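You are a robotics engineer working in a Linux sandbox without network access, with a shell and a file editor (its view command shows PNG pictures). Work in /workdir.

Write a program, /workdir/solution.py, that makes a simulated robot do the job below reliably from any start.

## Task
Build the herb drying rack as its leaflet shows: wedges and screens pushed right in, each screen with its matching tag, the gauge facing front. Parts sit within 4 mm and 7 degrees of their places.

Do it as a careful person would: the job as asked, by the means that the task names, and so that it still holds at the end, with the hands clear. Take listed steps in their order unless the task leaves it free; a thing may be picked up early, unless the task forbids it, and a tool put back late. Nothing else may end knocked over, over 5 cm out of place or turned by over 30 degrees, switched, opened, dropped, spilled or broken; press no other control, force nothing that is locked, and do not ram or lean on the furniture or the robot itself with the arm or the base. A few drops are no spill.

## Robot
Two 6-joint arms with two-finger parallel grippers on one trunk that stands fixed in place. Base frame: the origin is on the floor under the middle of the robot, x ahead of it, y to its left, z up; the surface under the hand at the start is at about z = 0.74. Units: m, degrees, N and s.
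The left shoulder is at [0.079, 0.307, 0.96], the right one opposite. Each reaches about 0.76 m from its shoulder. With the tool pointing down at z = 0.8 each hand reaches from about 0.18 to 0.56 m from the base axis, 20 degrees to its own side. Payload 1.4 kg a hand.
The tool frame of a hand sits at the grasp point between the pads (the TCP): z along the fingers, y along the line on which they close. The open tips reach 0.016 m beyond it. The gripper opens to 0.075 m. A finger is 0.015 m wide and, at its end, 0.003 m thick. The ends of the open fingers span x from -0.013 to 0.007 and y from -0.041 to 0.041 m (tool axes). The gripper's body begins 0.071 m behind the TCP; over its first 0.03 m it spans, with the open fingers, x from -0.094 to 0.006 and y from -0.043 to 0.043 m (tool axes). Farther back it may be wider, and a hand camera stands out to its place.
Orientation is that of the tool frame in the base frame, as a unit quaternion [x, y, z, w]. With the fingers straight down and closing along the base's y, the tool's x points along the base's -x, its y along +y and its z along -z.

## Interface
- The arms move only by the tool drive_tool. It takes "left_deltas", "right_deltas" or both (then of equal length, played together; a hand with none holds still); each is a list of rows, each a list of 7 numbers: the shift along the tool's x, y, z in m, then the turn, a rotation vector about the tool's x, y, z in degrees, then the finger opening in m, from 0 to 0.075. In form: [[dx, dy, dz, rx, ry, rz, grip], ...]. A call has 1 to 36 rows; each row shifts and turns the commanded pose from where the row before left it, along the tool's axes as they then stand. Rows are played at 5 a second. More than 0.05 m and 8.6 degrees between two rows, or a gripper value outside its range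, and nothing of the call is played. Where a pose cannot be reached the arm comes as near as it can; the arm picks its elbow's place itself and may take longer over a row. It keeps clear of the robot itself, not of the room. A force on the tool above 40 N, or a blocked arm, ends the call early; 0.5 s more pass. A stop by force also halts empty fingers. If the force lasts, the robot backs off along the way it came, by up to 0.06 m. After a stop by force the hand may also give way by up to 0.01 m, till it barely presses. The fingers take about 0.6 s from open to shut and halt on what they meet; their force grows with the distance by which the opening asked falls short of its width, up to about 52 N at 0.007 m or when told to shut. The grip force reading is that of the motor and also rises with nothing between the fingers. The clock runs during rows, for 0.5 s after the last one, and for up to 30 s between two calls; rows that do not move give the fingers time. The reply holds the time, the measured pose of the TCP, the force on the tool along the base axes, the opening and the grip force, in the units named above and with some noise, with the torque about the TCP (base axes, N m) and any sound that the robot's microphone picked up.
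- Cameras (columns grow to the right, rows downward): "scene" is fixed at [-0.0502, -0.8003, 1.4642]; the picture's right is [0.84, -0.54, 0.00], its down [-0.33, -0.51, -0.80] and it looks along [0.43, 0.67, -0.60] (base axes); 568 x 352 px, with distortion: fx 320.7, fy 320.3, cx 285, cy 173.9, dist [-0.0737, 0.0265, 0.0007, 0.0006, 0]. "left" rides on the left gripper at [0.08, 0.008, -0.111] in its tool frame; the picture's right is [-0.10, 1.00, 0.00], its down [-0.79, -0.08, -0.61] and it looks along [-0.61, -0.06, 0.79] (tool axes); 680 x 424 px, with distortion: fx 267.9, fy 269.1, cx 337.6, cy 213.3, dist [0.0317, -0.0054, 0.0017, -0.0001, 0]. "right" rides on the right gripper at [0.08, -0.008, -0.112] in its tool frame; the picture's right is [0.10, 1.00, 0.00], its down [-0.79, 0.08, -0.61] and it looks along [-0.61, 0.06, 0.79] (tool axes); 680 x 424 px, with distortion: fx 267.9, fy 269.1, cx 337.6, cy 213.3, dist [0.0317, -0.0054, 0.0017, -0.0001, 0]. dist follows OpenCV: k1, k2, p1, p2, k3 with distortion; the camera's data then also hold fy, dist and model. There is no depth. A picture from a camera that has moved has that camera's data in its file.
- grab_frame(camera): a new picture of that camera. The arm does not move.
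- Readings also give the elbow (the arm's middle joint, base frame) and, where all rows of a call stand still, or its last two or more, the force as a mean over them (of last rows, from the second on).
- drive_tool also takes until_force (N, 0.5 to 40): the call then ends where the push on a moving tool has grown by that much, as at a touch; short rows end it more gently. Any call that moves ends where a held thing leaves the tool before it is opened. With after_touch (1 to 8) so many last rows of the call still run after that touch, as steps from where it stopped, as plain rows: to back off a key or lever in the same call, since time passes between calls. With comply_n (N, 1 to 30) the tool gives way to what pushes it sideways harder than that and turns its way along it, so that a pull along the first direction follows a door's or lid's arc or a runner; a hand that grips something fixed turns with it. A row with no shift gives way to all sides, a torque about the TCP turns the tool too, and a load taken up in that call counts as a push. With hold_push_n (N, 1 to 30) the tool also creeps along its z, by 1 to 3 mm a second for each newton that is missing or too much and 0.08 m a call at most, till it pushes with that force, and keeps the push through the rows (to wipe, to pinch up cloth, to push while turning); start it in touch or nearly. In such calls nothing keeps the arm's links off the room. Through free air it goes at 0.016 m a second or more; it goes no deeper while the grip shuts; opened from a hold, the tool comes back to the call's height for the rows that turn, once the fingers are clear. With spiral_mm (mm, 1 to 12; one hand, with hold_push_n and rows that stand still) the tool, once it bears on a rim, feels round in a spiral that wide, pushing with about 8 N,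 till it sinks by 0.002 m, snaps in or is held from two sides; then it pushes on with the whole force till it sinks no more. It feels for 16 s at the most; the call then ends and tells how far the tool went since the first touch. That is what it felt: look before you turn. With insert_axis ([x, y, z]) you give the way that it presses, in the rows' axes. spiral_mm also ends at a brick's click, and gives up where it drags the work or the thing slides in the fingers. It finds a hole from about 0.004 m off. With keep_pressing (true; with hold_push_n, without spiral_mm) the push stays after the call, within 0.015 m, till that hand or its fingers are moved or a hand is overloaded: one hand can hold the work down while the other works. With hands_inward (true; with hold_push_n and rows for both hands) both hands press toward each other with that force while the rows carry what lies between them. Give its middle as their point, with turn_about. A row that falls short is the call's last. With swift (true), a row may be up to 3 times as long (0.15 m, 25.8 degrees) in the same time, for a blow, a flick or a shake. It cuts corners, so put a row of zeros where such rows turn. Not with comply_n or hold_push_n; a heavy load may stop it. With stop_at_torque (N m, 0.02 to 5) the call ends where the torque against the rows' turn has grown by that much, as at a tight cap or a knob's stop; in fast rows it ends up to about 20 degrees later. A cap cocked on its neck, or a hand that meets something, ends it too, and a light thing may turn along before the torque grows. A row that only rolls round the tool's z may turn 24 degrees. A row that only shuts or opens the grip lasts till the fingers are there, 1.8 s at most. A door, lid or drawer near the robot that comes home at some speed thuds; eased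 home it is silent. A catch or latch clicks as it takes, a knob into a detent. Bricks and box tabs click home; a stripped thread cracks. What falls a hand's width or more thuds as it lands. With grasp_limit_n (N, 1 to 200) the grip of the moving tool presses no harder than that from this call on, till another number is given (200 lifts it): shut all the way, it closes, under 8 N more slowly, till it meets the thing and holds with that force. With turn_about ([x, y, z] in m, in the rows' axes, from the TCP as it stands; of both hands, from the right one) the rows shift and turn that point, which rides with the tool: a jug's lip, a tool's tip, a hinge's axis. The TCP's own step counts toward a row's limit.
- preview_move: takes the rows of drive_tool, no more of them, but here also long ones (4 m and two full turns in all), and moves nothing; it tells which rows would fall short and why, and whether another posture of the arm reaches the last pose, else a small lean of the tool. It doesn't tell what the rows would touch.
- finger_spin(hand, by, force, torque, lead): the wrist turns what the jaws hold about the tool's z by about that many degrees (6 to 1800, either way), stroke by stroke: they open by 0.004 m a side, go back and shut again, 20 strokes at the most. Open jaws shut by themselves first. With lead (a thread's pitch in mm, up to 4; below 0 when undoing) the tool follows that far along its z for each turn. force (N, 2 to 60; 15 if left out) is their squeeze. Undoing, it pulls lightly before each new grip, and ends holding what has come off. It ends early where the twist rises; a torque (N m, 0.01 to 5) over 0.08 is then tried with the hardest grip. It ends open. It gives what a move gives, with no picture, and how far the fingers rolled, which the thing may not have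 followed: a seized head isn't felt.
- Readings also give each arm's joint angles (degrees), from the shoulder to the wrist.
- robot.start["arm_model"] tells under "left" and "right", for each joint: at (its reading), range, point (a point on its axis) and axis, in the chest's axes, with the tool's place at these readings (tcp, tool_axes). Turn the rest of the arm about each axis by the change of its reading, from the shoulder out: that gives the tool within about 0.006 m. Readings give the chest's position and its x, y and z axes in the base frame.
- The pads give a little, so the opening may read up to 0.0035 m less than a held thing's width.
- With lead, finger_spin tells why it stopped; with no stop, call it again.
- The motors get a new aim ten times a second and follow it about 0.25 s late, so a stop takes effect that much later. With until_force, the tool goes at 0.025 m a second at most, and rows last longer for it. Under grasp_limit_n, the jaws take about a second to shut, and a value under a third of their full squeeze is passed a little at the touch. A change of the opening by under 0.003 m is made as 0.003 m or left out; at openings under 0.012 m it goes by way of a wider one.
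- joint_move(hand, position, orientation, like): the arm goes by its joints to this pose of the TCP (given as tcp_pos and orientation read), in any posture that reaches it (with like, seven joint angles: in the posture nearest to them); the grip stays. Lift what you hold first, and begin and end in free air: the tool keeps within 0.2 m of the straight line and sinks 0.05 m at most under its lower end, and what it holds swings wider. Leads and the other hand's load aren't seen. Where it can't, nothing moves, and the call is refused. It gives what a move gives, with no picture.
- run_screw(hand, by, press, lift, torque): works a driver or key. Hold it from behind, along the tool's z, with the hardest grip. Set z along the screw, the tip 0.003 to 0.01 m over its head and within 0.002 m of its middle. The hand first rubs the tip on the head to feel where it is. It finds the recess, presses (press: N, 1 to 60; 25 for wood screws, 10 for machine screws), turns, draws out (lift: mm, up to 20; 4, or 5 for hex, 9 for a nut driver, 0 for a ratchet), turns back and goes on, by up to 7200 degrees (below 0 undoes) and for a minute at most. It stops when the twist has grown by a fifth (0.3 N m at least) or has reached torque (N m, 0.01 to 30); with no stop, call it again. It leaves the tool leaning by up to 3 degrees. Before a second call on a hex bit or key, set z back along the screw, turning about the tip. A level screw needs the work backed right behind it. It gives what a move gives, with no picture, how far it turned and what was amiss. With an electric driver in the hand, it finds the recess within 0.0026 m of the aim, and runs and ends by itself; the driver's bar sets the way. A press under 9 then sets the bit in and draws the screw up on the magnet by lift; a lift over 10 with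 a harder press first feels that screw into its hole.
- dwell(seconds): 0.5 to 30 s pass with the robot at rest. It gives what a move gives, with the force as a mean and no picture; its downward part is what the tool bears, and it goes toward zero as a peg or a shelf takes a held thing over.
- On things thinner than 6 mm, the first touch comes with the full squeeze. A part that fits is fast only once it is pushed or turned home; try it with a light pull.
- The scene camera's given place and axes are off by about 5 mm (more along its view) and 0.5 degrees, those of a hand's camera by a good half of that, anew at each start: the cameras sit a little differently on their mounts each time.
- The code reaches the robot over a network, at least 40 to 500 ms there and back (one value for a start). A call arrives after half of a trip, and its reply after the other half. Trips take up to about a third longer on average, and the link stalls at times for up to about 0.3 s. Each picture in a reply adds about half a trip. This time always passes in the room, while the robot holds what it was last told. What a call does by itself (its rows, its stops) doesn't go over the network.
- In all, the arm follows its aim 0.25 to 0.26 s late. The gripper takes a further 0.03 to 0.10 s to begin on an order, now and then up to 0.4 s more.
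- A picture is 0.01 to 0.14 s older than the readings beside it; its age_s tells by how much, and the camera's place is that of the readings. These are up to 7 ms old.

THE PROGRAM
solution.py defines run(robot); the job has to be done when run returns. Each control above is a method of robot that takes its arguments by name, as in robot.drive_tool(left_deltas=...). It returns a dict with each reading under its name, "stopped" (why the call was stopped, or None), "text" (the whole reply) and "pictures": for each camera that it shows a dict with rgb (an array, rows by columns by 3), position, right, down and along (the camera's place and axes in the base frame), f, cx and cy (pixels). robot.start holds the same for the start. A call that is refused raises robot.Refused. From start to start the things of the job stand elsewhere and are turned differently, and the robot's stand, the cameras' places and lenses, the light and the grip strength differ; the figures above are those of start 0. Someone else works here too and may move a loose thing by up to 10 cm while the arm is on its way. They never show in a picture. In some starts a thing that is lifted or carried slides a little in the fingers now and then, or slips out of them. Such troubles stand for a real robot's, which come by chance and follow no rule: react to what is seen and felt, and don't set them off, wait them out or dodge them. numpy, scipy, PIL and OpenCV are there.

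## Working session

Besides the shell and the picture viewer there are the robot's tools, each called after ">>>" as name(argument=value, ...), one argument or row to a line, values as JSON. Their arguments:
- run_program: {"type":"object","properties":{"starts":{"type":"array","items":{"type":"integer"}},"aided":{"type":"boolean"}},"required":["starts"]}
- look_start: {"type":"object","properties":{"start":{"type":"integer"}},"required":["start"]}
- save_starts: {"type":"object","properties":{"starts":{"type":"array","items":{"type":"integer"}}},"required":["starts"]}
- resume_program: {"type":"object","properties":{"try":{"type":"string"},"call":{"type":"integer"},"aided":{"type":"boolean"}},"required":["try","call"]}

Start 0 reads:
time: 0.0
left_tcp_pos: [0.2974, 0.401, 0.9899]
left_orientation: [-0.001, 1.0, 0.006, -0.003]
left_force: [-0.7, 0.2, -0.6]
left_moment: [0.04, 0.02, 0.0]
left_grip_width: 0.075
left_finger_force: 0.0
left_joint angles: [-19.4, 5.9, 0.0, 96.2, 77.9, 90.7, -19.3]
left_elbow: [0.1042, 0.3161, 1.2232]
right_tcp_pos: [0.3073, -0.2471, 0.9927]
right_orientation: [0.001, 1.0, 0.001, -0.002]
right_force: [0.0, -1.0, -0.2]
right_moment: [0.03, -0.03, -0.01]
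right_grip_width: 0.075
right_finger_force: 0.1
right_joint angles: [10.2, 5.4, 0.0, 96.2, 78.7, 89.9, 10.3]
right_elbow: [0.1043, -0.292, 1.2229]
chest position: [-0.0, 0.0, 0.96]
chest axes: [[1.0, -0.0002, 0.0], [0.0002, 1.0, 0.0], [0.0, 0.0, 1.0]]
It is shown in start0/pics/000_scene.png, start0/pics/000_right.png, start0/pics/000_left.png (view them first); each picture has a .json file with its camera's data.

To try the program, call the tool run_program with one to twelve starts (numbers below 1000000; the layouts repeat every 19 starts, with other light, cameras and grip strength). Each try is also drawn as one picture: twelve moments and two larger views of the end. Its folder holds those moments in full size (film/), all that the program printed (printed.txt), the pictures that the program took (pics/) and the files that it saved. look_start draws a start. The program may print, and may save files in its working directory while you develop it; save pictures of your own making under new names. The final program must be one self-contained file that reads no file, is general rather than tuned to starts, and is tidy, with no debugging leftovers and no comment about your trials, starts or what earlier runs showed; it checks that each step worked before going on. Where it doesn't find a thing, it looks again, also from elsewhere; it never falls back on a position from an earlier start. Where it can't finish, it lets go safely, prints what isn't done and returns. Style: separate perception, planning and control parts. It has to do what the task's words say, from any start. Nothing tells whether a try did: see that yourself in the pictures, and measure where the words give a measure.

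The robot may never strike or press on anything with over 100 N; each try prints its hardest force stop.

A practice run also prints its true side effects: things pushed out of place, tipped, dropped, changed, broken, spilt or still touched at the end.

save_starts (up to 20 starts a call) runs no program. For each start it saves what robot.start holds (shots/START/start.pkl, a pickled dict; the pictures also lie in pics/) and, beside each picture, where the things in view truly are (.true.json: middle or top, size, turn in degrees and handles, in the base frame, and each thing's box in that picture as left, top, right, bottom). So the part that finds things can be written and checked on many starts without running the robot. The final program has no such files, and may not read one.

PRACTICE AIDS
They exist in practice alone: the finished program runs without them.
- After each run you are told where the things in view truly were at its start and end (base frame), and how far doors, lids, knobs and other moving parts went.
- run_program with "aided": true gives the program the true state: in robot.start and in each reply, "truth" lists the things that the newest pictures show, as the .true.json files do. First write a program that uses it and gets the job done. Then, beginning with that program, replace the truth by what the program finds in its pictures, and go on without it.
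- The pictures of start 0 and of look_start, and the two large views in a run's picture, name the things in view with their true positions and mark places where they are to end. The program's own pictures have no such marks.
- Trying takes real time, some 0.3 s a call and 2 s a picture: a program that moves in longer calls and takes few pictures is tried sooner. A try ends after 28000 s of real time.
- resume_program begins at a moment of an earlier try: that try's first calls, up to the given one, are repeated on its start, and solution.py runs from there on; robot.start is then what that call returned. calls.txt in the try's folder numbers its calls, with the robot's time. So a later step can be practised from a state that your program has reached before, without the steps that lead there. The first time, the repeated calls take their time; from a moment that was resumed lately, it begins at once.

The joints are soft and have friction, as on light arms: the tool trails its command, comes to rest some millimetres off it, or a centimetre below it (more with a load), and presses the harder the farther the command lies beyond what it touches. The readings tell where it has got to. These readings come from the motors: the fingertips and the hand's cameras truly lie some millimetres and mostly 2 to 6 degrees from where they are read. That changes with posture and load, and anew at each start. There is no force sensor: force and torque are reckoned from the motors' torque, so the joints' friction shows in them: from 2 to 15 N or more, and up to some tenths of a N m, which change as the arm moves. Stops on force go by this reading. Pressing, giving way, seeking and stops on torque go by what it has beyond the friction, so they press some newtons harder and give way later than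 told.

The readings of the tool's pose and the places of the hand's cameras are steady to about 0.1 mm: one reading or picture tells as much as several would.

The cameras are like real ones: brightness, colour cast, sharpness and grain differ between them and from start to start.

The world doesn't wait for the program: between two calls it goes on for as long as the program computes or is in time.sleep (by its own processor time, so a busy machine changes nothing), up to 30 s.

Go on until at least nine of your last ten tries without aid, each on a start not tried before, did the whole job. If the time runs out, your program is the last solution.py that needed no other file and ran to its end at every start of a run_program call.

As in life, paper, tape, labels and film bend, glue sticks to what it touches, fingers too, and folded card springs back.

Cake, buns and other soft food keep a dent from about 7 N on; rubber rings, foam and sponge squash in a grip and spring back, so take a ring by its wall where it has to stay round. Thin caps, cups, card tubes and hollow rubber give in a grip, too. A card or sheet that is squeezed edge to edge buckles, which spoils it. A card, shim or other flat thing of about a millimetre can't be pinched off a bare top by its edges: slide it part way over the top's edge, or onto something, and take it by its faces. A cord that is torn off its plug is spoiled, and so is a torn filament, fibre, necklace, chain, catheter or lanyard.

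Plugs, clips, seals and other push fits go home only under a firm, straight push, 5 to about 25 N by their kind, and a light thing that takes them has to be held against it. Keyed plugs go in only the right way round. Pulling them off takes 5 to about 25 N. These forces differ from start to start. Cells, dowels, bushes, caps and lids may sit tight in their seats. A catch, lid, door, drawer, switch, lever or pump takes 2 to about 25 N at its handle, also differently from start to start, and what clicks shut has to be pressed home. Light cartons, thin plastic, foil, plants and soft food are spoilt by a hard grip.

```bash
cd /workdir; ls -laR . | head -50; cat start0/pics/*.json; nproc; python3 -c "import cv2, numpy, scipy; print(cv2.__version__, numpy.__version__, scipy.__version__)"
```

```text
.:
total 16
drwxr-xr-x  4 agent agent 4096 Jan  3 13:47 .
drwxr-xr-x 22 root  root  4096 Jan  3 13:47 ..
drwxr-xr-x  2 agent agent 4096 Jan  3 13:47 pics
drwxr-xr-x  3 agent agent 4096 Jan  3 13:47 start0

./pics:
total 8
drwxr-xr-x 2 agent agent 4096 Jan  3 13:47 .
drwxr-xr-x 4 agent agent 4096 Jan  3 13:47 ..

./start0:
total 12
drwxr-xr-x 3 agent agent 4096 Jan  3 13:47 .
drwxr-xr-x 4 agent agent 4096 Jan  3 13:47 ..
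drwxr-xr-x 2 agent agent 4096 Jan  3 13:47 pics

./start0/pics:
total 1208
drwxr-xr-x 2 agent agent   4096 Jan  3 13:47 .
drwxr-xr-x 3 agent agent   4096 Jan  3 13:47 ..
-rw-r--r-- 1 agent agent    277 Jan  1  1970 000_left.json
-rw-r--r-- 1 agent agent 386123 Jan  1  1970 000_left.png
-rw-r--r-- 1 agent agent    278 Jan  1  1970 000_right.json
-rw-r--r-- 1 agent agent 481173 Jan  1  1970 000_right.png
-rw-r--r-- 1 agent agent    278 Jan  1  1970 000_scene.json
-rw-r--r-- 1 agent agent 342117 Jan  1  1970 000_scene.png
{"position": [0.2176, 0.4085, 1.1005], "right": [0.0973, 0.9952, 0.0103], "down": [0.7897, -0.0836, 0.6078], "along": [0.6056, -0.051, -0.7941], "f": 267.9, "cx": 337.6, "cy": 213.3, "fy": 269.1, "dist": [0.0317, -0.0054, 0.0017, -0.0001, 0], "model": "radial", "age_s": 0.025}{"position": [0.2277, -0.2552, 1.1048], "right": [-0.0943, 0.9955, 0.0014], "down": [0.7897, 0.0739, 0.6091], "along": [0.6062, 0.0586, -0.7932], "f": 267.9, "cx": 337.6, "cy": 213.3, "fy": 269.1, "dist": [0.0317, -0.0054, 0.0017, -0.0001, 0], "model": "radial", "age_s": 0.037}{"position": [-0.0502, -0.8003, 1.4642], "right": [0.8424, -0.5388, 0.0], "down": [-0.3258, -0.5094, -0.7964], "along": [0.4291, 0.6709, -0.6047], "f": 320.7, "cx": 285.0, "cy": 173.9, "fy": 320.3, "dist": [-0.0737, 0.0265, 0.0007, 0.0006, 0], "model": "radial", "age_s": 0.082}2
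4.12.0 2.3.5 1.16.1
```

View /workdir/start0/pics/000_scene.png

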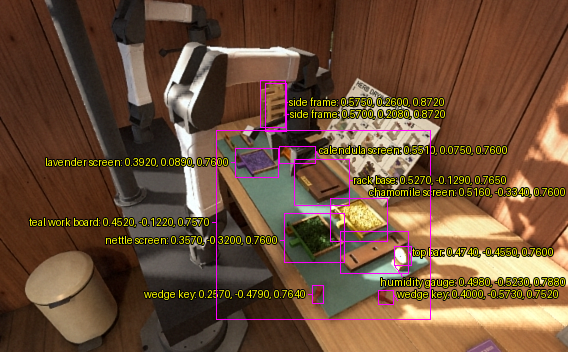

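View /workdir/start0/pics/000_right.png

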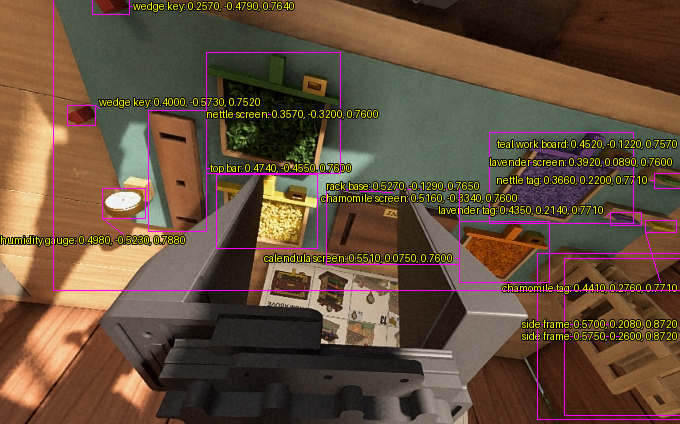

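View /workdir/start0/pics/000_left.png

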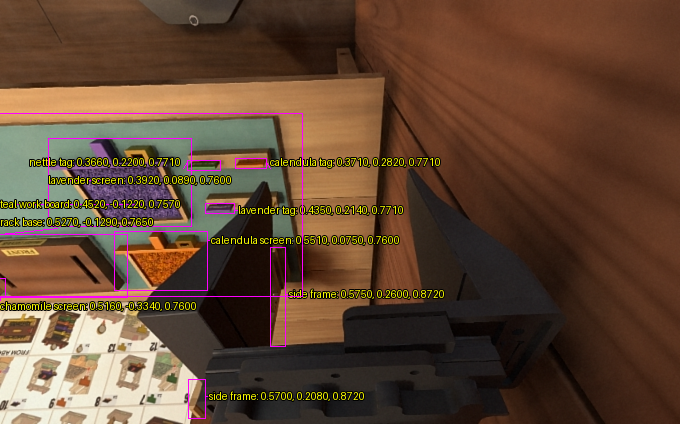

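>>> save_starts(
  starts=[0,1,2,3,4,5,6,7,8,9,10,11,12,13,14,15,16,17,18],
)

```text
shots/0: start.pkl, pics/000_scene.true.json, pics/000_right.true.json, pics/000_left.true.json
shots/1: start.pkl, pics/000_scene.true.json, pics/000_right.true.json, pics/000_left.true.json
shots/2: start.pkl, pics/000_scene.true.json, pics/000_right.true.json, pics/000_left.true.json
shots/3: start.pkl, pics/000_scene.true.json, pics/000_right.true.json, pics/000_left.true.json
shots/4: start.pkl, pics/000_scene.true.json, pics/000_right.true.json, pics/000_left.true.json
shots/5: start.pkl, pics/000_scene.true.json, pics/000_right.true.json, pics/000_left.true.json
shots/6: start.pkl, pics/000_scene.true.json, pics/000_right.true.json, pics/000_left.true.json
shots/7: start.pkl, pics/000_scene.true.json, pics/000_right.true.json, pics/000_left.true.json
shots/8: start.pkl, pics/000_scene.true.json, pics/000_right.true.json, pics/000_left.true.json
shots/9: start.pkl, pics/000_scene.true.json, pics/000_right.true.json, pics/000_left.true.json
shots/10: start.pkl, pics/000_scene.true.json, pics/000_right.true.json, pics/000_left.true.json
shots/11: start.pkl, pics/000_scene.true.json, pics/000_right.true.json, pics/000_left.true.json
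shots/12: start.pkl, pics/000_scene.true.json, pics/000_right.true.json, pics/000_left.true.json
shots/13: start.pkl, pics/000_scene.true.json, pics/000_right.true.json, pics/000_left.true.json
shots/14: start.pkl, pics/000_scene.true.json, pics/000_right.true.json, pics/000_left.true.json
shots/15: start.pkl, pics/000_scene.true.json, pics/000_right.true.json, pics/000_left.true.json
shots/16: start.pkl, pics/000_scene.true.json, pics/000_right.true.json, pics/000_left.true.json
shots/17: start.pkl, pics/000_scene.true.json, pics/000_right.true.json, pics/000_left.true.json
shots/18: start.pkl, pics/000_scene.true.json, pics/000_right.true.json, pics/000_left.true.json
```

```bash
cd /workdir; ls -la shots/0 shots/0/pics; cat shots/0/pics/000_scene.true.json; echo; cat shots/0/pics/000_right.true.json; python3 -c "
import pickle
d=pickle.load(open('shots/0/start.pkl','rb'))
for k,v in d.items():
    if k=='pictures':
        for c,p in v.items(): print(c,{a:(b if a!='rgb' else b.shape) for a,b in p.items()})
    else: print(k,repr(v))
"
```

```text
shots/0:
total 2292
drwxr-xr-x  3 agent agent    4096 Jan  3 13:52 .
drwxr-xr-x 21 agent agent    4096 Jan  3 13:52 ..
drwxr-xr-x  2 agent agent    4096 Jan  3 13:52 pics
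-rw-r--r--  1 agent agent 2334717 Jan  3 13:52 start.pkl

shots/0/pics:
total 1224
drwxr-xr-x 2 agent agent   4096 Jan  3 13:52 .
drwxr-xr-x 3 agent agent   4096 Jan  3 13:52 ..
-rw-r--r-- 1 agent agent    277 Jan  1  1970 000_left.json
-rw-r--r-- 1 agent agent 391223 Jan  1  1970 000_left.png
-rw-r--r-- 1 agent agent   2760 Jan  1  1970 000_left.true.json
-rw-r--r-- 1 agent agent    278 Jan  1  1970 000_right.json
-rw-r--r-- 1 agent agent 486329 Jan  1  1970 000_right.png
-rw-r--r-- 1 agent agent   2900 Jan  1  1970 000_right.true.json
-rw-r--r-- 1 agent agent    278 Jan  1  1970 000_scene.json
-rw-r--r-- 1 agent agent 339090 Jan  1  1970 000_scene.png
-rw-r--r-- 1 agent agent   2819 Jan  1  1970 000_scene.true.json
{"time_s": 0.0, "things": [{"name": "side frame", "centre": [0.575, 0.26, 0.872], "size": [0.022, 0.1, 0.231], "yaw": -95.0, "tilt": 0, "foot_top_z": [0.756, 0.987], "box": [260, 80, 285, 127]}, {"name": "side frame", "centre": [0.57, 0.208, 0.872], "size": [0.022, 0.1, 0.231], "yaw": 85.0, "tilt": 0, "foot_top_z": [0.756, 0.987], "box": [265, 83, 286, 131]}, {"name": "top bar", "centre": [0.474, -0.455, 0.76], "size": [0.196, 0.048, 0.016], "yaw": -5.0, "tilt": 0, "foot_top_z": [0.752, 0.768], "box": [340, 231, 408, 273]}, {"name": "wedge key", "centre": [0.4, -0.573, 0.752], "size": [0.037, 0.014, 0.024], "yaw": 117.0, "tilt": 0, "foot_top_z": [0.74, 0.764], "box": [378, 290, 393, 304]}, {"name": "wedge key", "centre": [0.257, -0.479, 0.764], "size": [0.037, 0.014, 0.024], "yaw": 27.0, "tilt": 0, "foot_top_z": [0.752, 0.776], "box": [312, 285, 323, 303]}, {"name": "humidity gauge", "centre": [0.498, -0.523, 0.788], "size": [0.044, 0.014, 0.062], "yaw": -95.0, "tilt": 0, "foot_top_z": [0.757, 0.819], "box": [394, 246, 411, 265]}, {"name": "nettle screen", "centre":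 [0.357, -0.32, 0.76], "size": [0.152, 0.136, 0.016], "yaw": -95.0, "tilt": 0, "foot_top_z": [0.752, 0.768], "handles": [[0.302, -0.315, 0.76]], "box": [284, 213, 344, 262]}, {"name": "nettle tag", "centre": [0.366, 0.22, 0.771], "size": [0.036, 0.004, 0.028], "yaw": -95.0, "tilt": 0, "foot_top_z": [0.757, 0.785]}, {"name": "calendula screen", "centre": [0.551, 0.075, 0.76], "size": [0.152, 0.136, 0.016], "yaw": -95.0, "tilt": 0, "foot_top_z": [0.752, 0.768], "handles": [[0.497, 0.08, 0.76]], "box": [279, 146, 315, 163]}, {"name": "calendula tag", "centre": [0.371, 0.282, 0.771], "size": [0.036, 0.004, 0.028], "yaw": -95.0, "tilt": 0, "foot_top_z": [0.757, 0.785]}, {"name": "lavender screen", "centre": [0.392, 0.089, 0.76], "size": [0.152, 0.136, 0.016], "yaw": -95.0, "tilt": 0, "foot_top_z": [0.752, 0.768], "handles": [[0.337, 0.093, 0.76]], "box": [235, 148, 278, 177]}, {"name": "lavender tag", "centre": [0.435, 0.214, 0.771], "size": [0.036, 0.004, 0.028], "yaw": -95.0, "tilt": 0, "foot_top_z": [0.757, 0.785]}, {"name": "chamomile screen", "centre": [0.516, -0.334, 0.76], "size": [0.152, 0.136, 0.016], "yaw": -95.0, "tilt": 0, "foot_top_z": [0.752, 0.768], "handles": [[0.462, -0.329, 0.76]], "box": [330, 198, 387, 241]}, {"name": "chamomile tag", "centre": [0.441, 0.276, 0.771], "size": [0.036, 0.004, 0.028], "yaw": -95.0, "tilt": 0, "foot_top_z": [0.757, 0.785]}, {"name": "teal work board", "centre": [0.452, -0.122, 0.757], "size": [0.86, 0.33, 0.034], "yaw": -95.0, "tilt": 0, "foot_top_z": [0.74, 0.774], "box": [216, 130, 430, 319]}, {"name": "rack base", "centre": [0.527, -0.129, 0.765], "size": [0.192, 0.122, 0.026], "yaw": -95.0, "tilt": 0, "foot_top_z": [0.752, 0.778], "box": [294, 159, 349, 205]}]}
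{"time_s": 0.0, "things": [{"name": "side frame", "centre": [0.575, 0.26, 0.872], "size": [0.022, 0.1, 0.231], "yaw": -95.0, "tilt": 0, "foot_top_z": [0.756, 0.987], "box": [564, 258, 690, 415]}, {"name": "side frame", "centre": [0.57, 0.208, 0.872], "size": [0.022, 0.1, 0.231], "yaw": 85.0, "tilt": 0, "foot_top_z": [0.756, 0.987], "box": [537, 253, 688, 419]}, {"name": "top bar", "centre": [0.474, -0.455, 0.76], "size": [0.196, 0.048, 0.016], "yaw": -5.0, "tilt": 0, "foot_top_z": [0.752, 0.768], "box": [148, 110, 206, 231]}, {"name": "wedge key", "centre": [0.4, -0.573, 0.752], "size": [0.037, 0.014, 0.024], "yaw": 117.0, "tilt": 0, "foot_top_z": [0.74, 0.764], "box": [67, 105, 95, 125]}, {"name": "wedge key", "centre": [0.257, -0.479, 0.764], "size": [0.037, 0.014, 0.024], "yaw": 27.0, "tilt": 0, "foot_top_z": [0.752, 0.776], "box": [92, -4, 129, 14]}, {"name": "humidity gauge", "centre": [0.498, -0.523, 0.788], "size": [0.044, 0.014, 0.062], "yaw": -95.0, "tilt": 0, "foot_top_z": [0.757, 0.819], "box": [102, 188, 145, 218]}, {"name": "nettle screen", "centre": [0.357, -0.32, 0.76], "size": [0.152, 0.136, 0.016], "yaw": -95.0, "tilt": 0, "foot_top_z": [0.752, 0.768], "handles": [[0.302, -0.315, 0.76]], "box": [206, 52, 340, 173]}, {"name": "nettle tag", "centre": [0.366, 0.22, 0.771], "size": [0.036, 0.004, 0.028], "yaw": -95.0, "tilt": 0, "foot_top_z": [0.757, 0.785], "box": [654, 173, 687, 188]}, {"name": "calendula screen", "centre": [0.551, 0.075, 0.76], "size": [0.152, 0.136, 0.016], "yaw": -95.0, "tilt": 0, "foot_top_z": [0.752, 0.768], "handles": [[0.497, 0.08, 0.76]], "box": [459, 221, 549, 282]}, {"name": "calendula tag", "centre": [0.371, 0.282, 0.771], "size": [0.036, 0.004, 0.028], "yaw": -95.0, "tilt": 0, "foot_top_z": [0.757, 0.785]}, {"name": "lavender screen",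 "centre": [0.392, 0.089, 0.76], "size": [0.152, 0.136, 0.016], "yaw": -95.0, "tilt": 0, "foot_top_z": [0.752, 0.768], "handles": [[0.337, 0.093, 0.76]], "box": [489, 132, 633, 223]}, {"name": "lavender tag", "centre": [0.435, 0.214, 0.771], "size": [0.036, 0.004, 0.028], "yaw": -95.0, "tilt": 0, "foot_top_z": [0.757, 0.785], "box": [610, 212, 641, 225]}, {"name": "chamomile screen", "centre": [0.516, -0.334, 0.76], "size": [0.152, 0.136, 0.016], "yaw": -95.0, "tilt": 0, "foot_top_z": [0.752, 0.768], "handles": [[0.462, -0.329, 0.76]], "box": [216, 174, 317, 248]}, {"name": "chamomile tag", "centre": [0.441, 0.276, 0.771], "size": [0.036, 0.004, 0.028], "yaw": -95.0, "tilt": 0, "foot_top_z": [0.757, 0.785], "box": [645, 220, 676, 232]}, {"name": "teal work board", "centre": [0.452, -0.122, 0.757], "size": [0.86, 0.33, 0.034], "yaw": -95.0, "tilt": 0, "foot_top_z": [0.74, 0.774], "box": [53, -5, 688, 290]}, {"name": "rack base", "centre": [0.527, -0.129, 0.765], "size": [0.192, 0.122, 0.026], "yaw": -95.0, "tilt": 0, "foot_top_z": [0.752, 0.778], "box": [326, 189, 459, 264]}]}stopped None
text 'time: 0.0\nleft_tcp_pos: [0.2974, 0.401, 0.9899]\nleft_orientation: [-0.001, 1.0, 0.006, -0.003]\nleft_force: [-0.7, 0.2, -0.6]\nleft_moment: [0.04, 0.02, 0.0]\nleft_grip_width: 0.075\nleft_finger_force: 0.0\nleft_joint angles: [-19.4, 5.9, 0.0, 96.2, 77.9, 90.7, -19.3]\nleft_elbow: [0.1042, 0.3161, 1.2232]\nright_tcp_pos: [0.3073, -0.2471, 0.9927]\nright_orientation: [0.001, 1.0, 0.001, -0.002]\nright_force: [0.0, -1.0, -0.2]\nright_moment: [0.03, -0.03, -0.01]\nright_grip_width: 0.075\nright_finger_force: 0.1\nright_joint angles: [10.2, 5.4, 0.0, 96.2, 78.7, 89.9, 10.3]\nright_elbow: [0.1043, -0.292, 1.2229]\nchest position: [-0.0, 0.0, 0.96]\nchest axes: [[1.0, -0.0002, 0.0], [0.0002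, 1.0, 0.0], [0.0, 0.0, 1.0]]'
time 0.0
left_tcp_pos [0.2974, 0.401, 0.9899]
left_orientation [-0.001, 1.0, 0.006, -0.003]
left_force [-0.7, 0.2, -0.6]
left_moment [0.04, 0.02, 0.0]
left_grip_width 0.075
left_finger_force 0.0
left_joint angles [-19.4, 5.9, 0.0, 96.2, 77.9, 90.7, -19.3]
left_elbow [0.1042, 0.3161, 1.2232]
right_tcp_pos [0.3073, -0.2471, 0.9927]
right_orientation [0.001, 1.0, 0.001, -0.002]
right_force [0.0, -1.0, -0.2]
right_moment [0.03, -0.03, -0.01]
right_grip_width 0.075
right_finger_force 0.1
right_joint angles [10.2, 5.4, 0.0, 96.2, 78.7, 89.9, 10.3]
right_elbow [0.1043, -0.292, 1.2229]
chest position [-0.0, 0.0, 0.96]
chest axes [[1.0, -0.0002, 0.0], [0.0002, 1.0, 0.0], [0.0, 0.0, 1.0]]
scene {'position': array([-0.0502, -0.8003,  1.4642]), 'right': array([ 0.8424, -0.5388,  0.    ]), 'down': array([-0.3258, -0.5094, -0.7964]), 'along': array([ 0.4291,  0.6709, -0.6047]), 'f': 320.7, 'cx': 285.0, 'cy': 173.9, 'fy': 320.3, 'dist': array([-0.0737,  0.0265,  0.0007,  0.0006,  0.    ]), 'model': 'radial', 'age_s': 0.082, 'rgb': (352, 568, 3)}
right {'position': array([ 0.2277, -0.2552,  1.1048]), 'right': array([-0.0943,  0.9955,  0.0014]), 'down': array([0.7897, 0.0739, 0.6091]), 'along': array([ 0.6062,  0.0586, -0.7932]), 'f': 267.9, 'cx': 337.6, 'cy': 213.3, 'fy': 269.1, 'dist': array([ 0.0317, -0.0054,  0.0017, -0.0001,  0.    ]), 'model': 'radial', 'age_s': 0.037, 'rgb': (424, 680, 3)}
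left {'position': array([0.2176, 0.4085, 1.1005]), 'right': array([0.0973, 0.9952, 0.0103]), 'down': array([ 0.7897, -0.0836,  0.6078]), 'along': array([ 0.6056, -0.051 , -0.7941]), 'f': 267.9, 'cx': 337.6, 'cy': 213.3, 'fy': 269.1, 'dist': array([ 0.0317, -0.0054,  0.0017, -0.0001,  0.    ]), 'model': 'radial', 'age_s': 0.025, 'rgb': (424, 680, 3)}
arm_model {'left': {'at': [-19.38, 5.85, 0.0, 96.23, 77.94, 90.7, -19.28], 'range': [[-148.0, 173.0], [-88.0, 118.0], [0.0, 0.0], [2.0, 175.0], [-88.0, 88.0], [2.0, 178.0], [-118.0, 118.0]], 'point': [[0.06, 0.3, -0.0409], [0.0789, 0.3066, 0.0], [0.0789, 0.3066, 0.0], [0.1043, 0.3155, 0.2626], [0.3421, 0.3992, 0.27], [0.3793, 0.4123, 0.196], [0.3419, 0.3996, 0.1607]], 'axis': [[0.0, 0.0, -1.0], [-0.3318, 0.9434, 0.0], [0.0, 0.0, 0.0], [-0.3318, 0.9434, 0.0], [-0.3318, 0.9434, 0.0], [0.9434, 0.3318, -0.0004], [0.0045, -0.0114, 0.9999]], 'slides': [False, False, False, False, False, False, False], 'tcp': [0.2973, 0.401, 0.0299], 'tool_axes': [[-1.0, -0.0017, 0.0044], [-0.0017, 0.9999, 0.0114], [-0.0045, 0.0114, -0.9999]]}, 'right': {'at': [10.24, 5.38, 0.0, 96.16, 78.65, 89.86, 10.32], 'range': [[-148.0, 173.0], [-88.0, 118.0], [0.0, 0.0], [2.0, 175.0], [-88.0, 88.0], [2.0, 178.0], [-118.0, 118.0]], 'point': [[0.06, -0.3, -0.0409], [0.0797, -0.2964, 0.0], [0.0797, -0.2964, 0.0], [0.104, -0.292, 0.2628], [0.3521, -0.2472, 0.2726], [0.3907, -0.2403, 0.1985], [0.3517, -0.2472, 0.1633]], 'axis': [[0.0, 0.0, 1.0], [-0.1778, 0.9841, 0.0], [0.0, 0.0, 0.0], [-0.1778, 0.9841, 0.0], [-0.1778, 0.9841, 0.0], [-0.9841, -0.1778, 0.0034], [-0.0038, 0.0018, -1.0]], 'slides': [False, False, False, False, False, False, False], 'tcp': [0.3072, -0.2469, 0.0325], 'tool_axes': [[-1.0, 0.0015, 0.0038], [0.0015, 1.0, 0.0018], [-0.0038, 0.0018, -1.0]]}}
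```

```bash
cd /workdir; mkdir -p v; python3 -c "
import cv2, numpy as np
for c in ['scene','left','right']:
    im=cv2.imread(f'shots/0/pics/000_{c}.png')
    cv2.imwrite(f'v/{c}0.png',cv2.resize(im,None,fx=2.5,fy=2.5,interpolation=cv2.INTER_CUBIC))
ims=[cv2.imread(f'shots/{i}/pics/000_scene.png') for i in range(19)]
ims.append(ims[0]*0)
cv2.imwrite('v/scenes_a.png',np.vstack([np.hstack(ims[i*3:i*3+3]) for i in range(3)]))
cv2.imwrite('v/scenes_b.png',np.vstack([np.hstack((ims+ims)[9+i*3:9+i*3+3]) for i in range(4)]))
"
```

```text
(no output)
```

View /workdir/v/scene0.png

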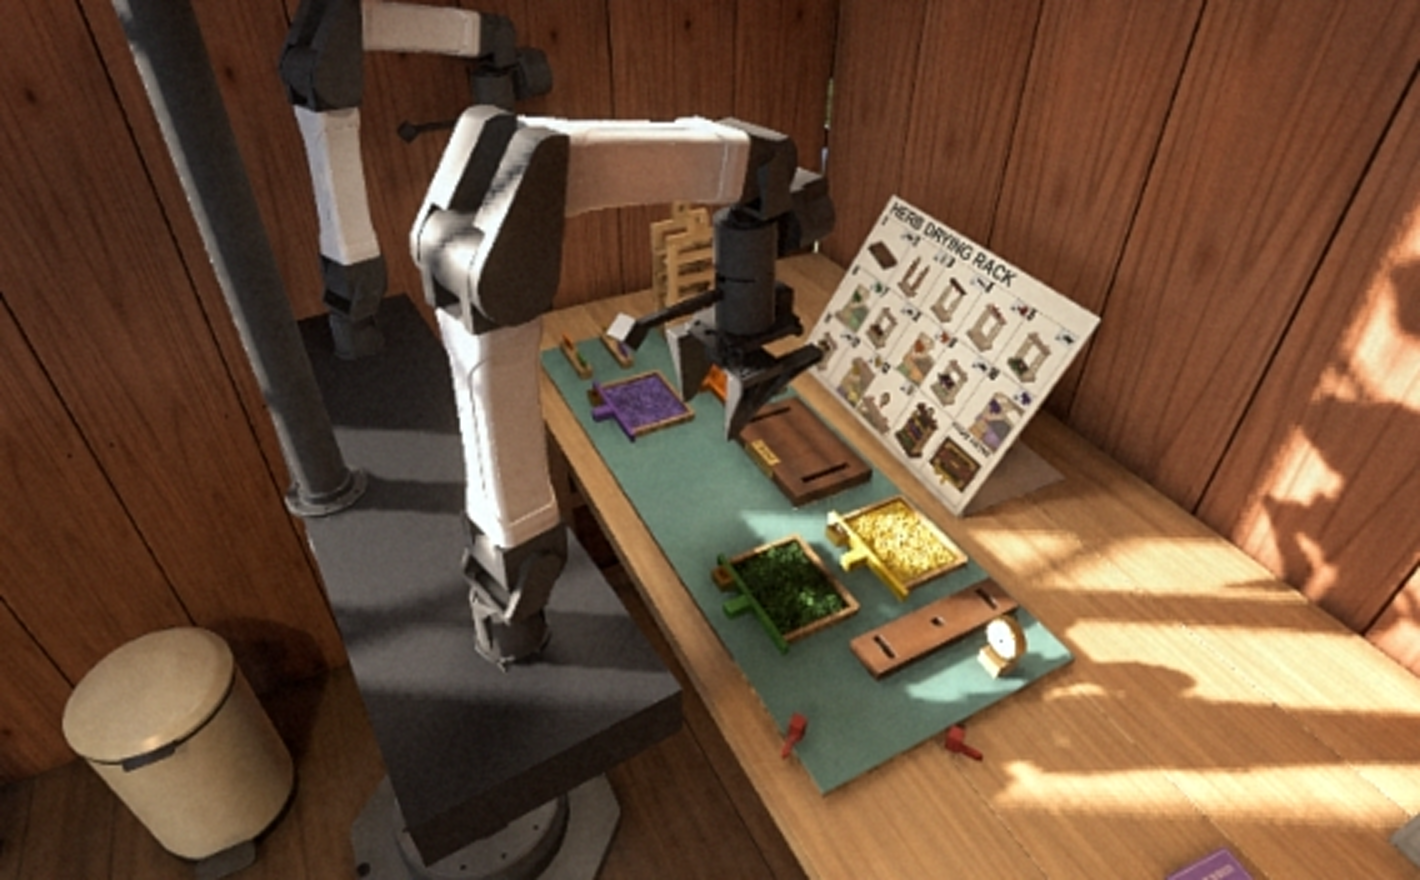

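View /workdir/v/right0.png

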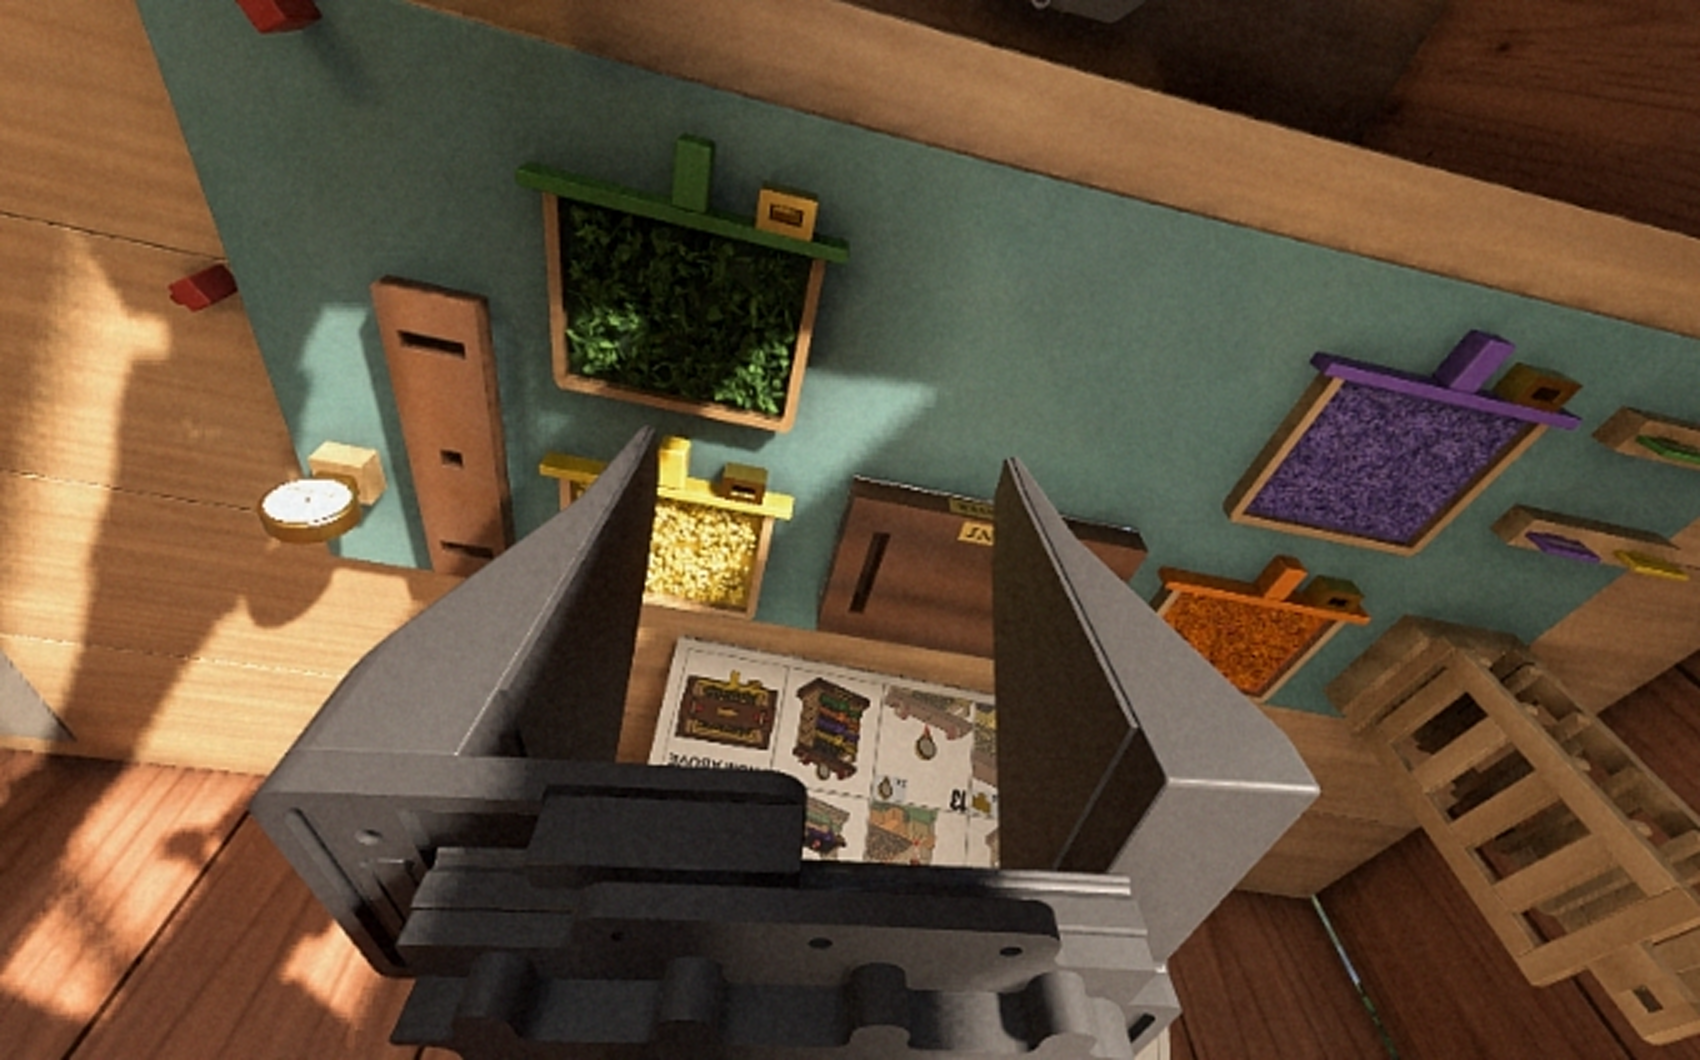

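View /workdir/v/scenes_a.png

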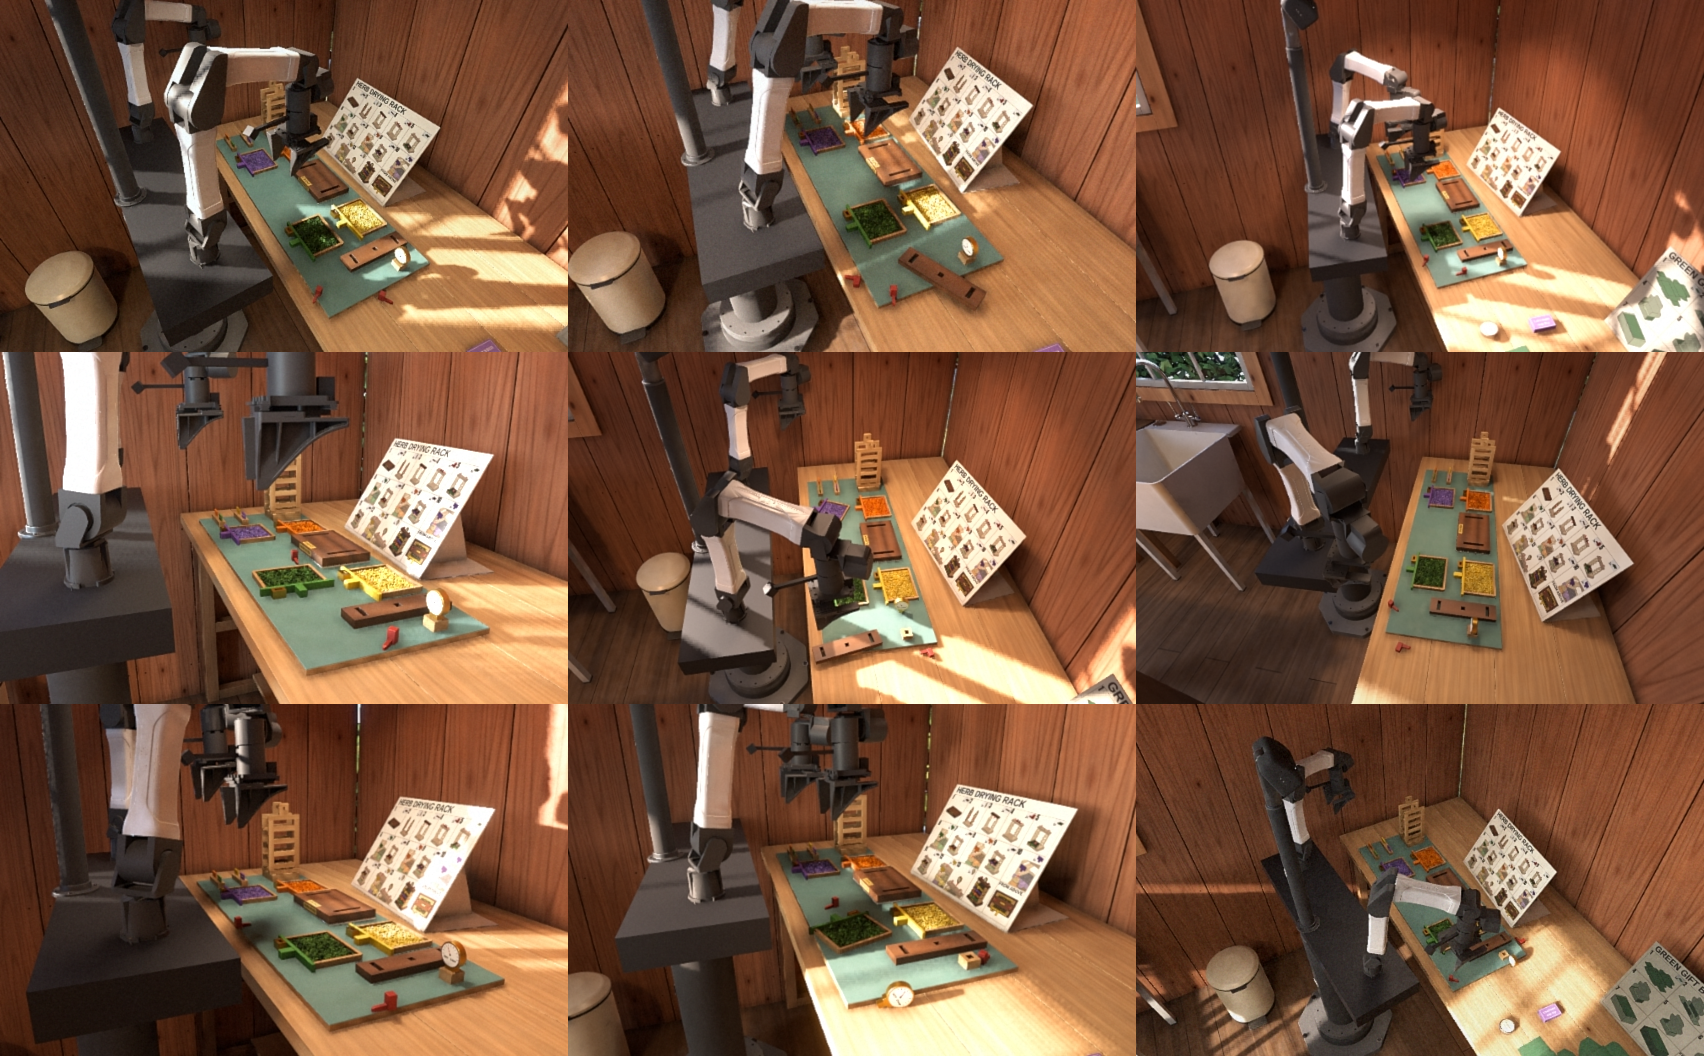

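```bash
cd /workdir; cat > tab.py <<'E'
import json,pickle,numpy as np
for i in range(19):
    T={}
    for c in ['scene','left','right']:
        for t in json.load(open(f'shots/{i}/pics/000_{c}.true.json'))['things']:
            T[(t['name'],tuple(t['centre']))]=t
    b=[t for t in T.values() if t['name']=='teal work board'][0]
    d=pickle.load(open(f'shots/{i}/start.pkl','rb'))
    a=np.radians(b['yaw']+90); R=np.array([[np.cos(a),np.sin(a)],[-np.sin(a),np.cos(a)]])
    print('==',i,'board',b['centre'],b['yaw'],b['foot_top_z'],'L',d['left_tcp_pos'],'R',d['right_tcp_pos'],d['right_orientation'],'chest',d['chest position'],d['chest axes'][0])
    for t in sorted(T.values(),key=lambda t:t['name']):
        if t is b: continue
        p=R@(np.array(t['centre'][:2])-b['centre'][:2])
        if i==0 or t['name'] in('top bar','wedge key','humidity gauge') or 1:
            print('   %-18s'%t['name'],np.round(p,3),t['centre'][2],'yaw',(t['yaw']-b['yaw']+180)%360-180,'tilt',t['tilt'],t['foot_top_z'],t['size'] if t['name'] in('top bar','wedge key','humidity gauge') else '')
E
python3 tab.py > tab.txt; head -54 tab.txt; grep -E "==|top bar|wedge|gauge" tab.txt | tail -n +16
```

```text
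== 0 board [0.452, -0.122, 0.757] -95.0 [0.74, 0.774] L [0.2974, 0.401, 0.9899] R [0.3073, -0.2471, 0.9927] [0.001, 1.0, 0.001, -0.002] chest [-0.0, 0.0, 0.96] [1.0, -0.0002, 0.0]
   calendula screen   [0.081 0.205] 0.76 yaw 0.0 tilt 0 [0.752, 0.768] 
   calendula tag      [-0.116  0.395] 0.771 yaw 0.0 tilt 0 [0.757, 0.785] 
   chamomile screen   [ 0.082 -0.206] 0.76 yaw 0.0 tilt 0 [0.752, 0.768] 
   chamomile tag      [-0.046  0.396] 0.771 yaw 0.0 tilt 0 [0.757, 0.785] 
   humidity gauge     [ 0.081 -0.395] 0.788 yaw 0.0 tilt 0 [0.757, 0.819] [0.044, 0.014, 0.062]
   lavender screen    [-0.078  0.205] 0.76 yaw 0.0 tilt 0 [0.752, 0.768] 
   lavender tag       [-0.046  0.333] 0.771 yaw 0.0 tilt 0 [0.757, 0.785] 
   nettle screen      [-0.077 -0.206] 0.76 yaw 0.0 tilt 0 [0.752, 0.768] 
   nettle tag         [-0.115  0.333] 0.771 yaw 0.0 tilt 0 [0.757, 0.785] 
   rack base          [ 0.075 -0.   ] 0.765 yaw 0.0 tilt 0 [0.752, 0.778] 
   side frame         [0.089 0.391] 0.872 yaw 0.0 tilt 0 [0.756, 0.987] 
   side frame         [0.089 0.339] 0.872 yaw -180.0 tilt 0 [0.756, 0.987] 
   top bar            [ 0.051 -0.33 ] 0.76 yaw 90.0 tilt 0 [0.752, 0.768] [0.196, 0.048, 0.016]
   wedge key          [-0.012 -0.454] 0.752 yaw -148.0 tilt 0 [0.74, 0.764] [0.037, 0.014, 0.024]
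   wedge key          [-0.163 -0.373] 0.764 yaw 122.0 tilt 0 [0.752, 0.776] [0.037, 0.014, 0.024]
== 1 board [0.406, -0.108, 0.757] -90.0 [0.74, 0.774] L [0.2681, 0.0551, 0.993] R [0.3344, -0.2096, 0.9925] [0.001, 1.0, 0.002, 0.0] chest [-0.0, -0.0001, 0.9601] [1.0, 0.0, 0.0]
   calendula screen   [0.082 0.205] 0.76 yaw 0.0 tilt 0 [0.752, 0.768] 
   calendula tag      [-0.116  0.396] 0.771 yaw 0.0 tilt 0 [0.757, 0.785] 
   chamomile screen   [ 0.082 -0.205] 0.76 yaw 0.0 tilt 0 [0.752, 0.768] 
   chamomile tag      [-0.046  0.396] 0.771 yaw 0.0 tilt 0 [0.757, 0.785] 
   humidity gauge     [ 0.08  -0.395] 0.788 yaw 0.0 tilt 0 [0.757, 0.819] [0.044, 0.014, 0.062]
   lavender screen    [-0.078  0.205] 0.76 yaw 0.0 tilt 0 [0.752, 0.768] 
   lavender tag       [-0.045  0.334] 0.771 yaw 0.0 tilt 0 [0.757, 0.785] 
   nettle screen      [-0.078 -0.205] 0.76 yaw 0.0 tilt 0 [0.752, 0.768] 
   nettle tag         [-0.115  0.334] 0.771 yaw 0.0 tilt 0 [0.757, 0.785] 
   rack base          [0.075 0.   ] 0.765 yaw 0.0 tilt 0 [0.752, 0.778] 
   side frame         [0.089 0.391] 0.872 yaw 0.0 tilt 0 [0.756, 0.987] 
   side frame         [0.09  0.339] 0.872 yaw -180.0 tilt 0 [0.756, 0.987] 
   top bar            [-0.008 -0.42 ] 0.76 yaw -153.0 tilt 0 [0.752, 0.768] [0.196, 0.048, 0.016]
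   wedge key          [-0.189 -0.346] 0.747 yaw 58.0 tilt 90 [0.74, 0.754] [0.037, 0.014, 0.024]
   wedge key          [-0.127 -0.425] 0.764 yaw 157.0 tilt 0 [0.752, 0.776] [0.037, 0.014, 0.024]
== 2 board [0.435, -0.058, 0.757] -85.0 [0.74, 0.774] L [0.2589, 0.0895, 0.9924] R [0.2857, -0.1725, 0.9927] [0.001, 1.0, 0.002, 0.0] chest [0.0001, 0.0, 0.96] [1.0, -0.0001, 0.0]
   calendula screen   [0.081 0.206] 0.76 yaw 0.0 tilt 0 [0.752, 0.768] 
   calendula tag      [-0.118  0.396] 0.771 yaw 0.0 tilt 0 [0.757, 0.785] 
   chamomile screen   [ 0.084 -0.204] 0.76 yaw 0.0 tilt 0 [0.752, 0.768] 
   chamomile tag      [-0.048  0.397] 0.771 yaw 0.0 tilt 0 [0.757, 0.785] 
   humidity gauge     [ 0.083 -0.394] 0.788 yaw 0.0 tilt 0 [0.757, 0.819] [0.044, 0.014, 0.062]
   lavender screen    [-0.079  0.205] 0.76 yaw 0.0 tilt 0 [0.752, 0.768] 
   lavender tag       [-0.047  0.334] 0.771 yaw 0.0 tilt 0 [0.757, 0.785] 
   nettle screen      [-0.076 -0.205] 0.76 yaw 0.0 tilt 0 [0.752, 0.768] 
   nettle tag         [-0.117  0.333] 0.771 yaw 0.0 tilt 0 [0.757, 0.785] 
   rack base          [0.075 0.001] 0.765 yaw 0.0 tilt 0 [0.752, 0.778] 
   side frame         [0.087 0.392] 0.872 yaw 0.0 tilt 0 [0.756, 0.987] 
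   side frame         [0.088 0.34 ] 0.872 yaw -180.0 tilt 0 [0.756, 0.987] 
   top bar            [ 0.053 -0.329] 0.76 yaw 90.0 tilt 0 [0.752, 0.768] [0.196, 0.048, 0.016]
   wedge key          [-0.167 -0.316] 0.764 yaw 136.0 tilt 0 [0.752, 0.776] [0.037, 0.014, 0.024]
   wedge key          [-0.068 -0.401] 0.764 yaw 91.0 tilt 0 [0.752, 0.776] [0.037, 0.014, 0.024]
== 3 board [0.495, -0.036, 0.757] -90.0 [0.74, 0.774] L [0.2529, 0.1047, 1.0195] R [0.2711, -0.4488, 1.0274] [0.001, 1.0, -0.007, -0.001] chest [-0.0, 0.0001, 0.9601] [1.0, -0.0003, 0.0]
   calendula screen   [0.082 0.205] 0.76 yaw 0.0 tilt 0 [0.752, 0.768] 
   calendula tag      [-0.116  0.396] 0.771 yaw 0.0 tilt 0 [0.757, 0.785] 
   chamomile screen   [ 0.083 -0.205] 0.76 yaw 0.0 tilt 0 [0.752, 0.768] 
   chamomile tag      [-0.046  0.396] 0.771 yaw 0.0 tilt 0 [0.757, 0.785] 
   humidity gauge     [ 0.082 -0.395] 0.788 yaw 0.0 tilt 0 [0.757, 0.819] [0.044, 0.014, 0.062]
== 3 board [0.495, -0.036, 0.757] -90.0 [0.74, 0.774] L [0.2529, 0.1047, 1.0195] R [0.2711, -0.4488, 1.0274] [0.001, 1.0, -0.007, -0.001] chest [-0.0, 0.0001, 0.9601] [1.0, -0.0003, 0.0]
   humidity gauge     [ 0.082 -0.395] 0.788 yaw 0.0 tilt 0 [0.757, 0.819] [0.044, 0.014, 0.062]
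   top bar            [ 0.051 -0.33 ] 0.76 yaw 90.0 tilt 0 [0.752, 0.768] [0.196, 0.048, 0.016]
   wedge key          [-0.021 -0.031] 0.764 yaw 171.0 tilt 0 [0.752, 0.776] [0.037, 0.014, 0.024]
   wedge key          [-0.021 -0.416] 0.764 yaw 121.0 tilt 0 [0.752, 0.776] [0.037, 0.014, 0.024]Traceback (most recent call last):
  File "/workdir/tab.py", line 7, in <module>
    b=[t for t in T.values() if t['name']=='teal work board'][0]
      ~~~~~~~~~~~~~~~~~~~~~~~~~~~~~~~~~~~~~~~~~~~~~~~~~~~~~~~^^^
IndexError: list index out of range
```

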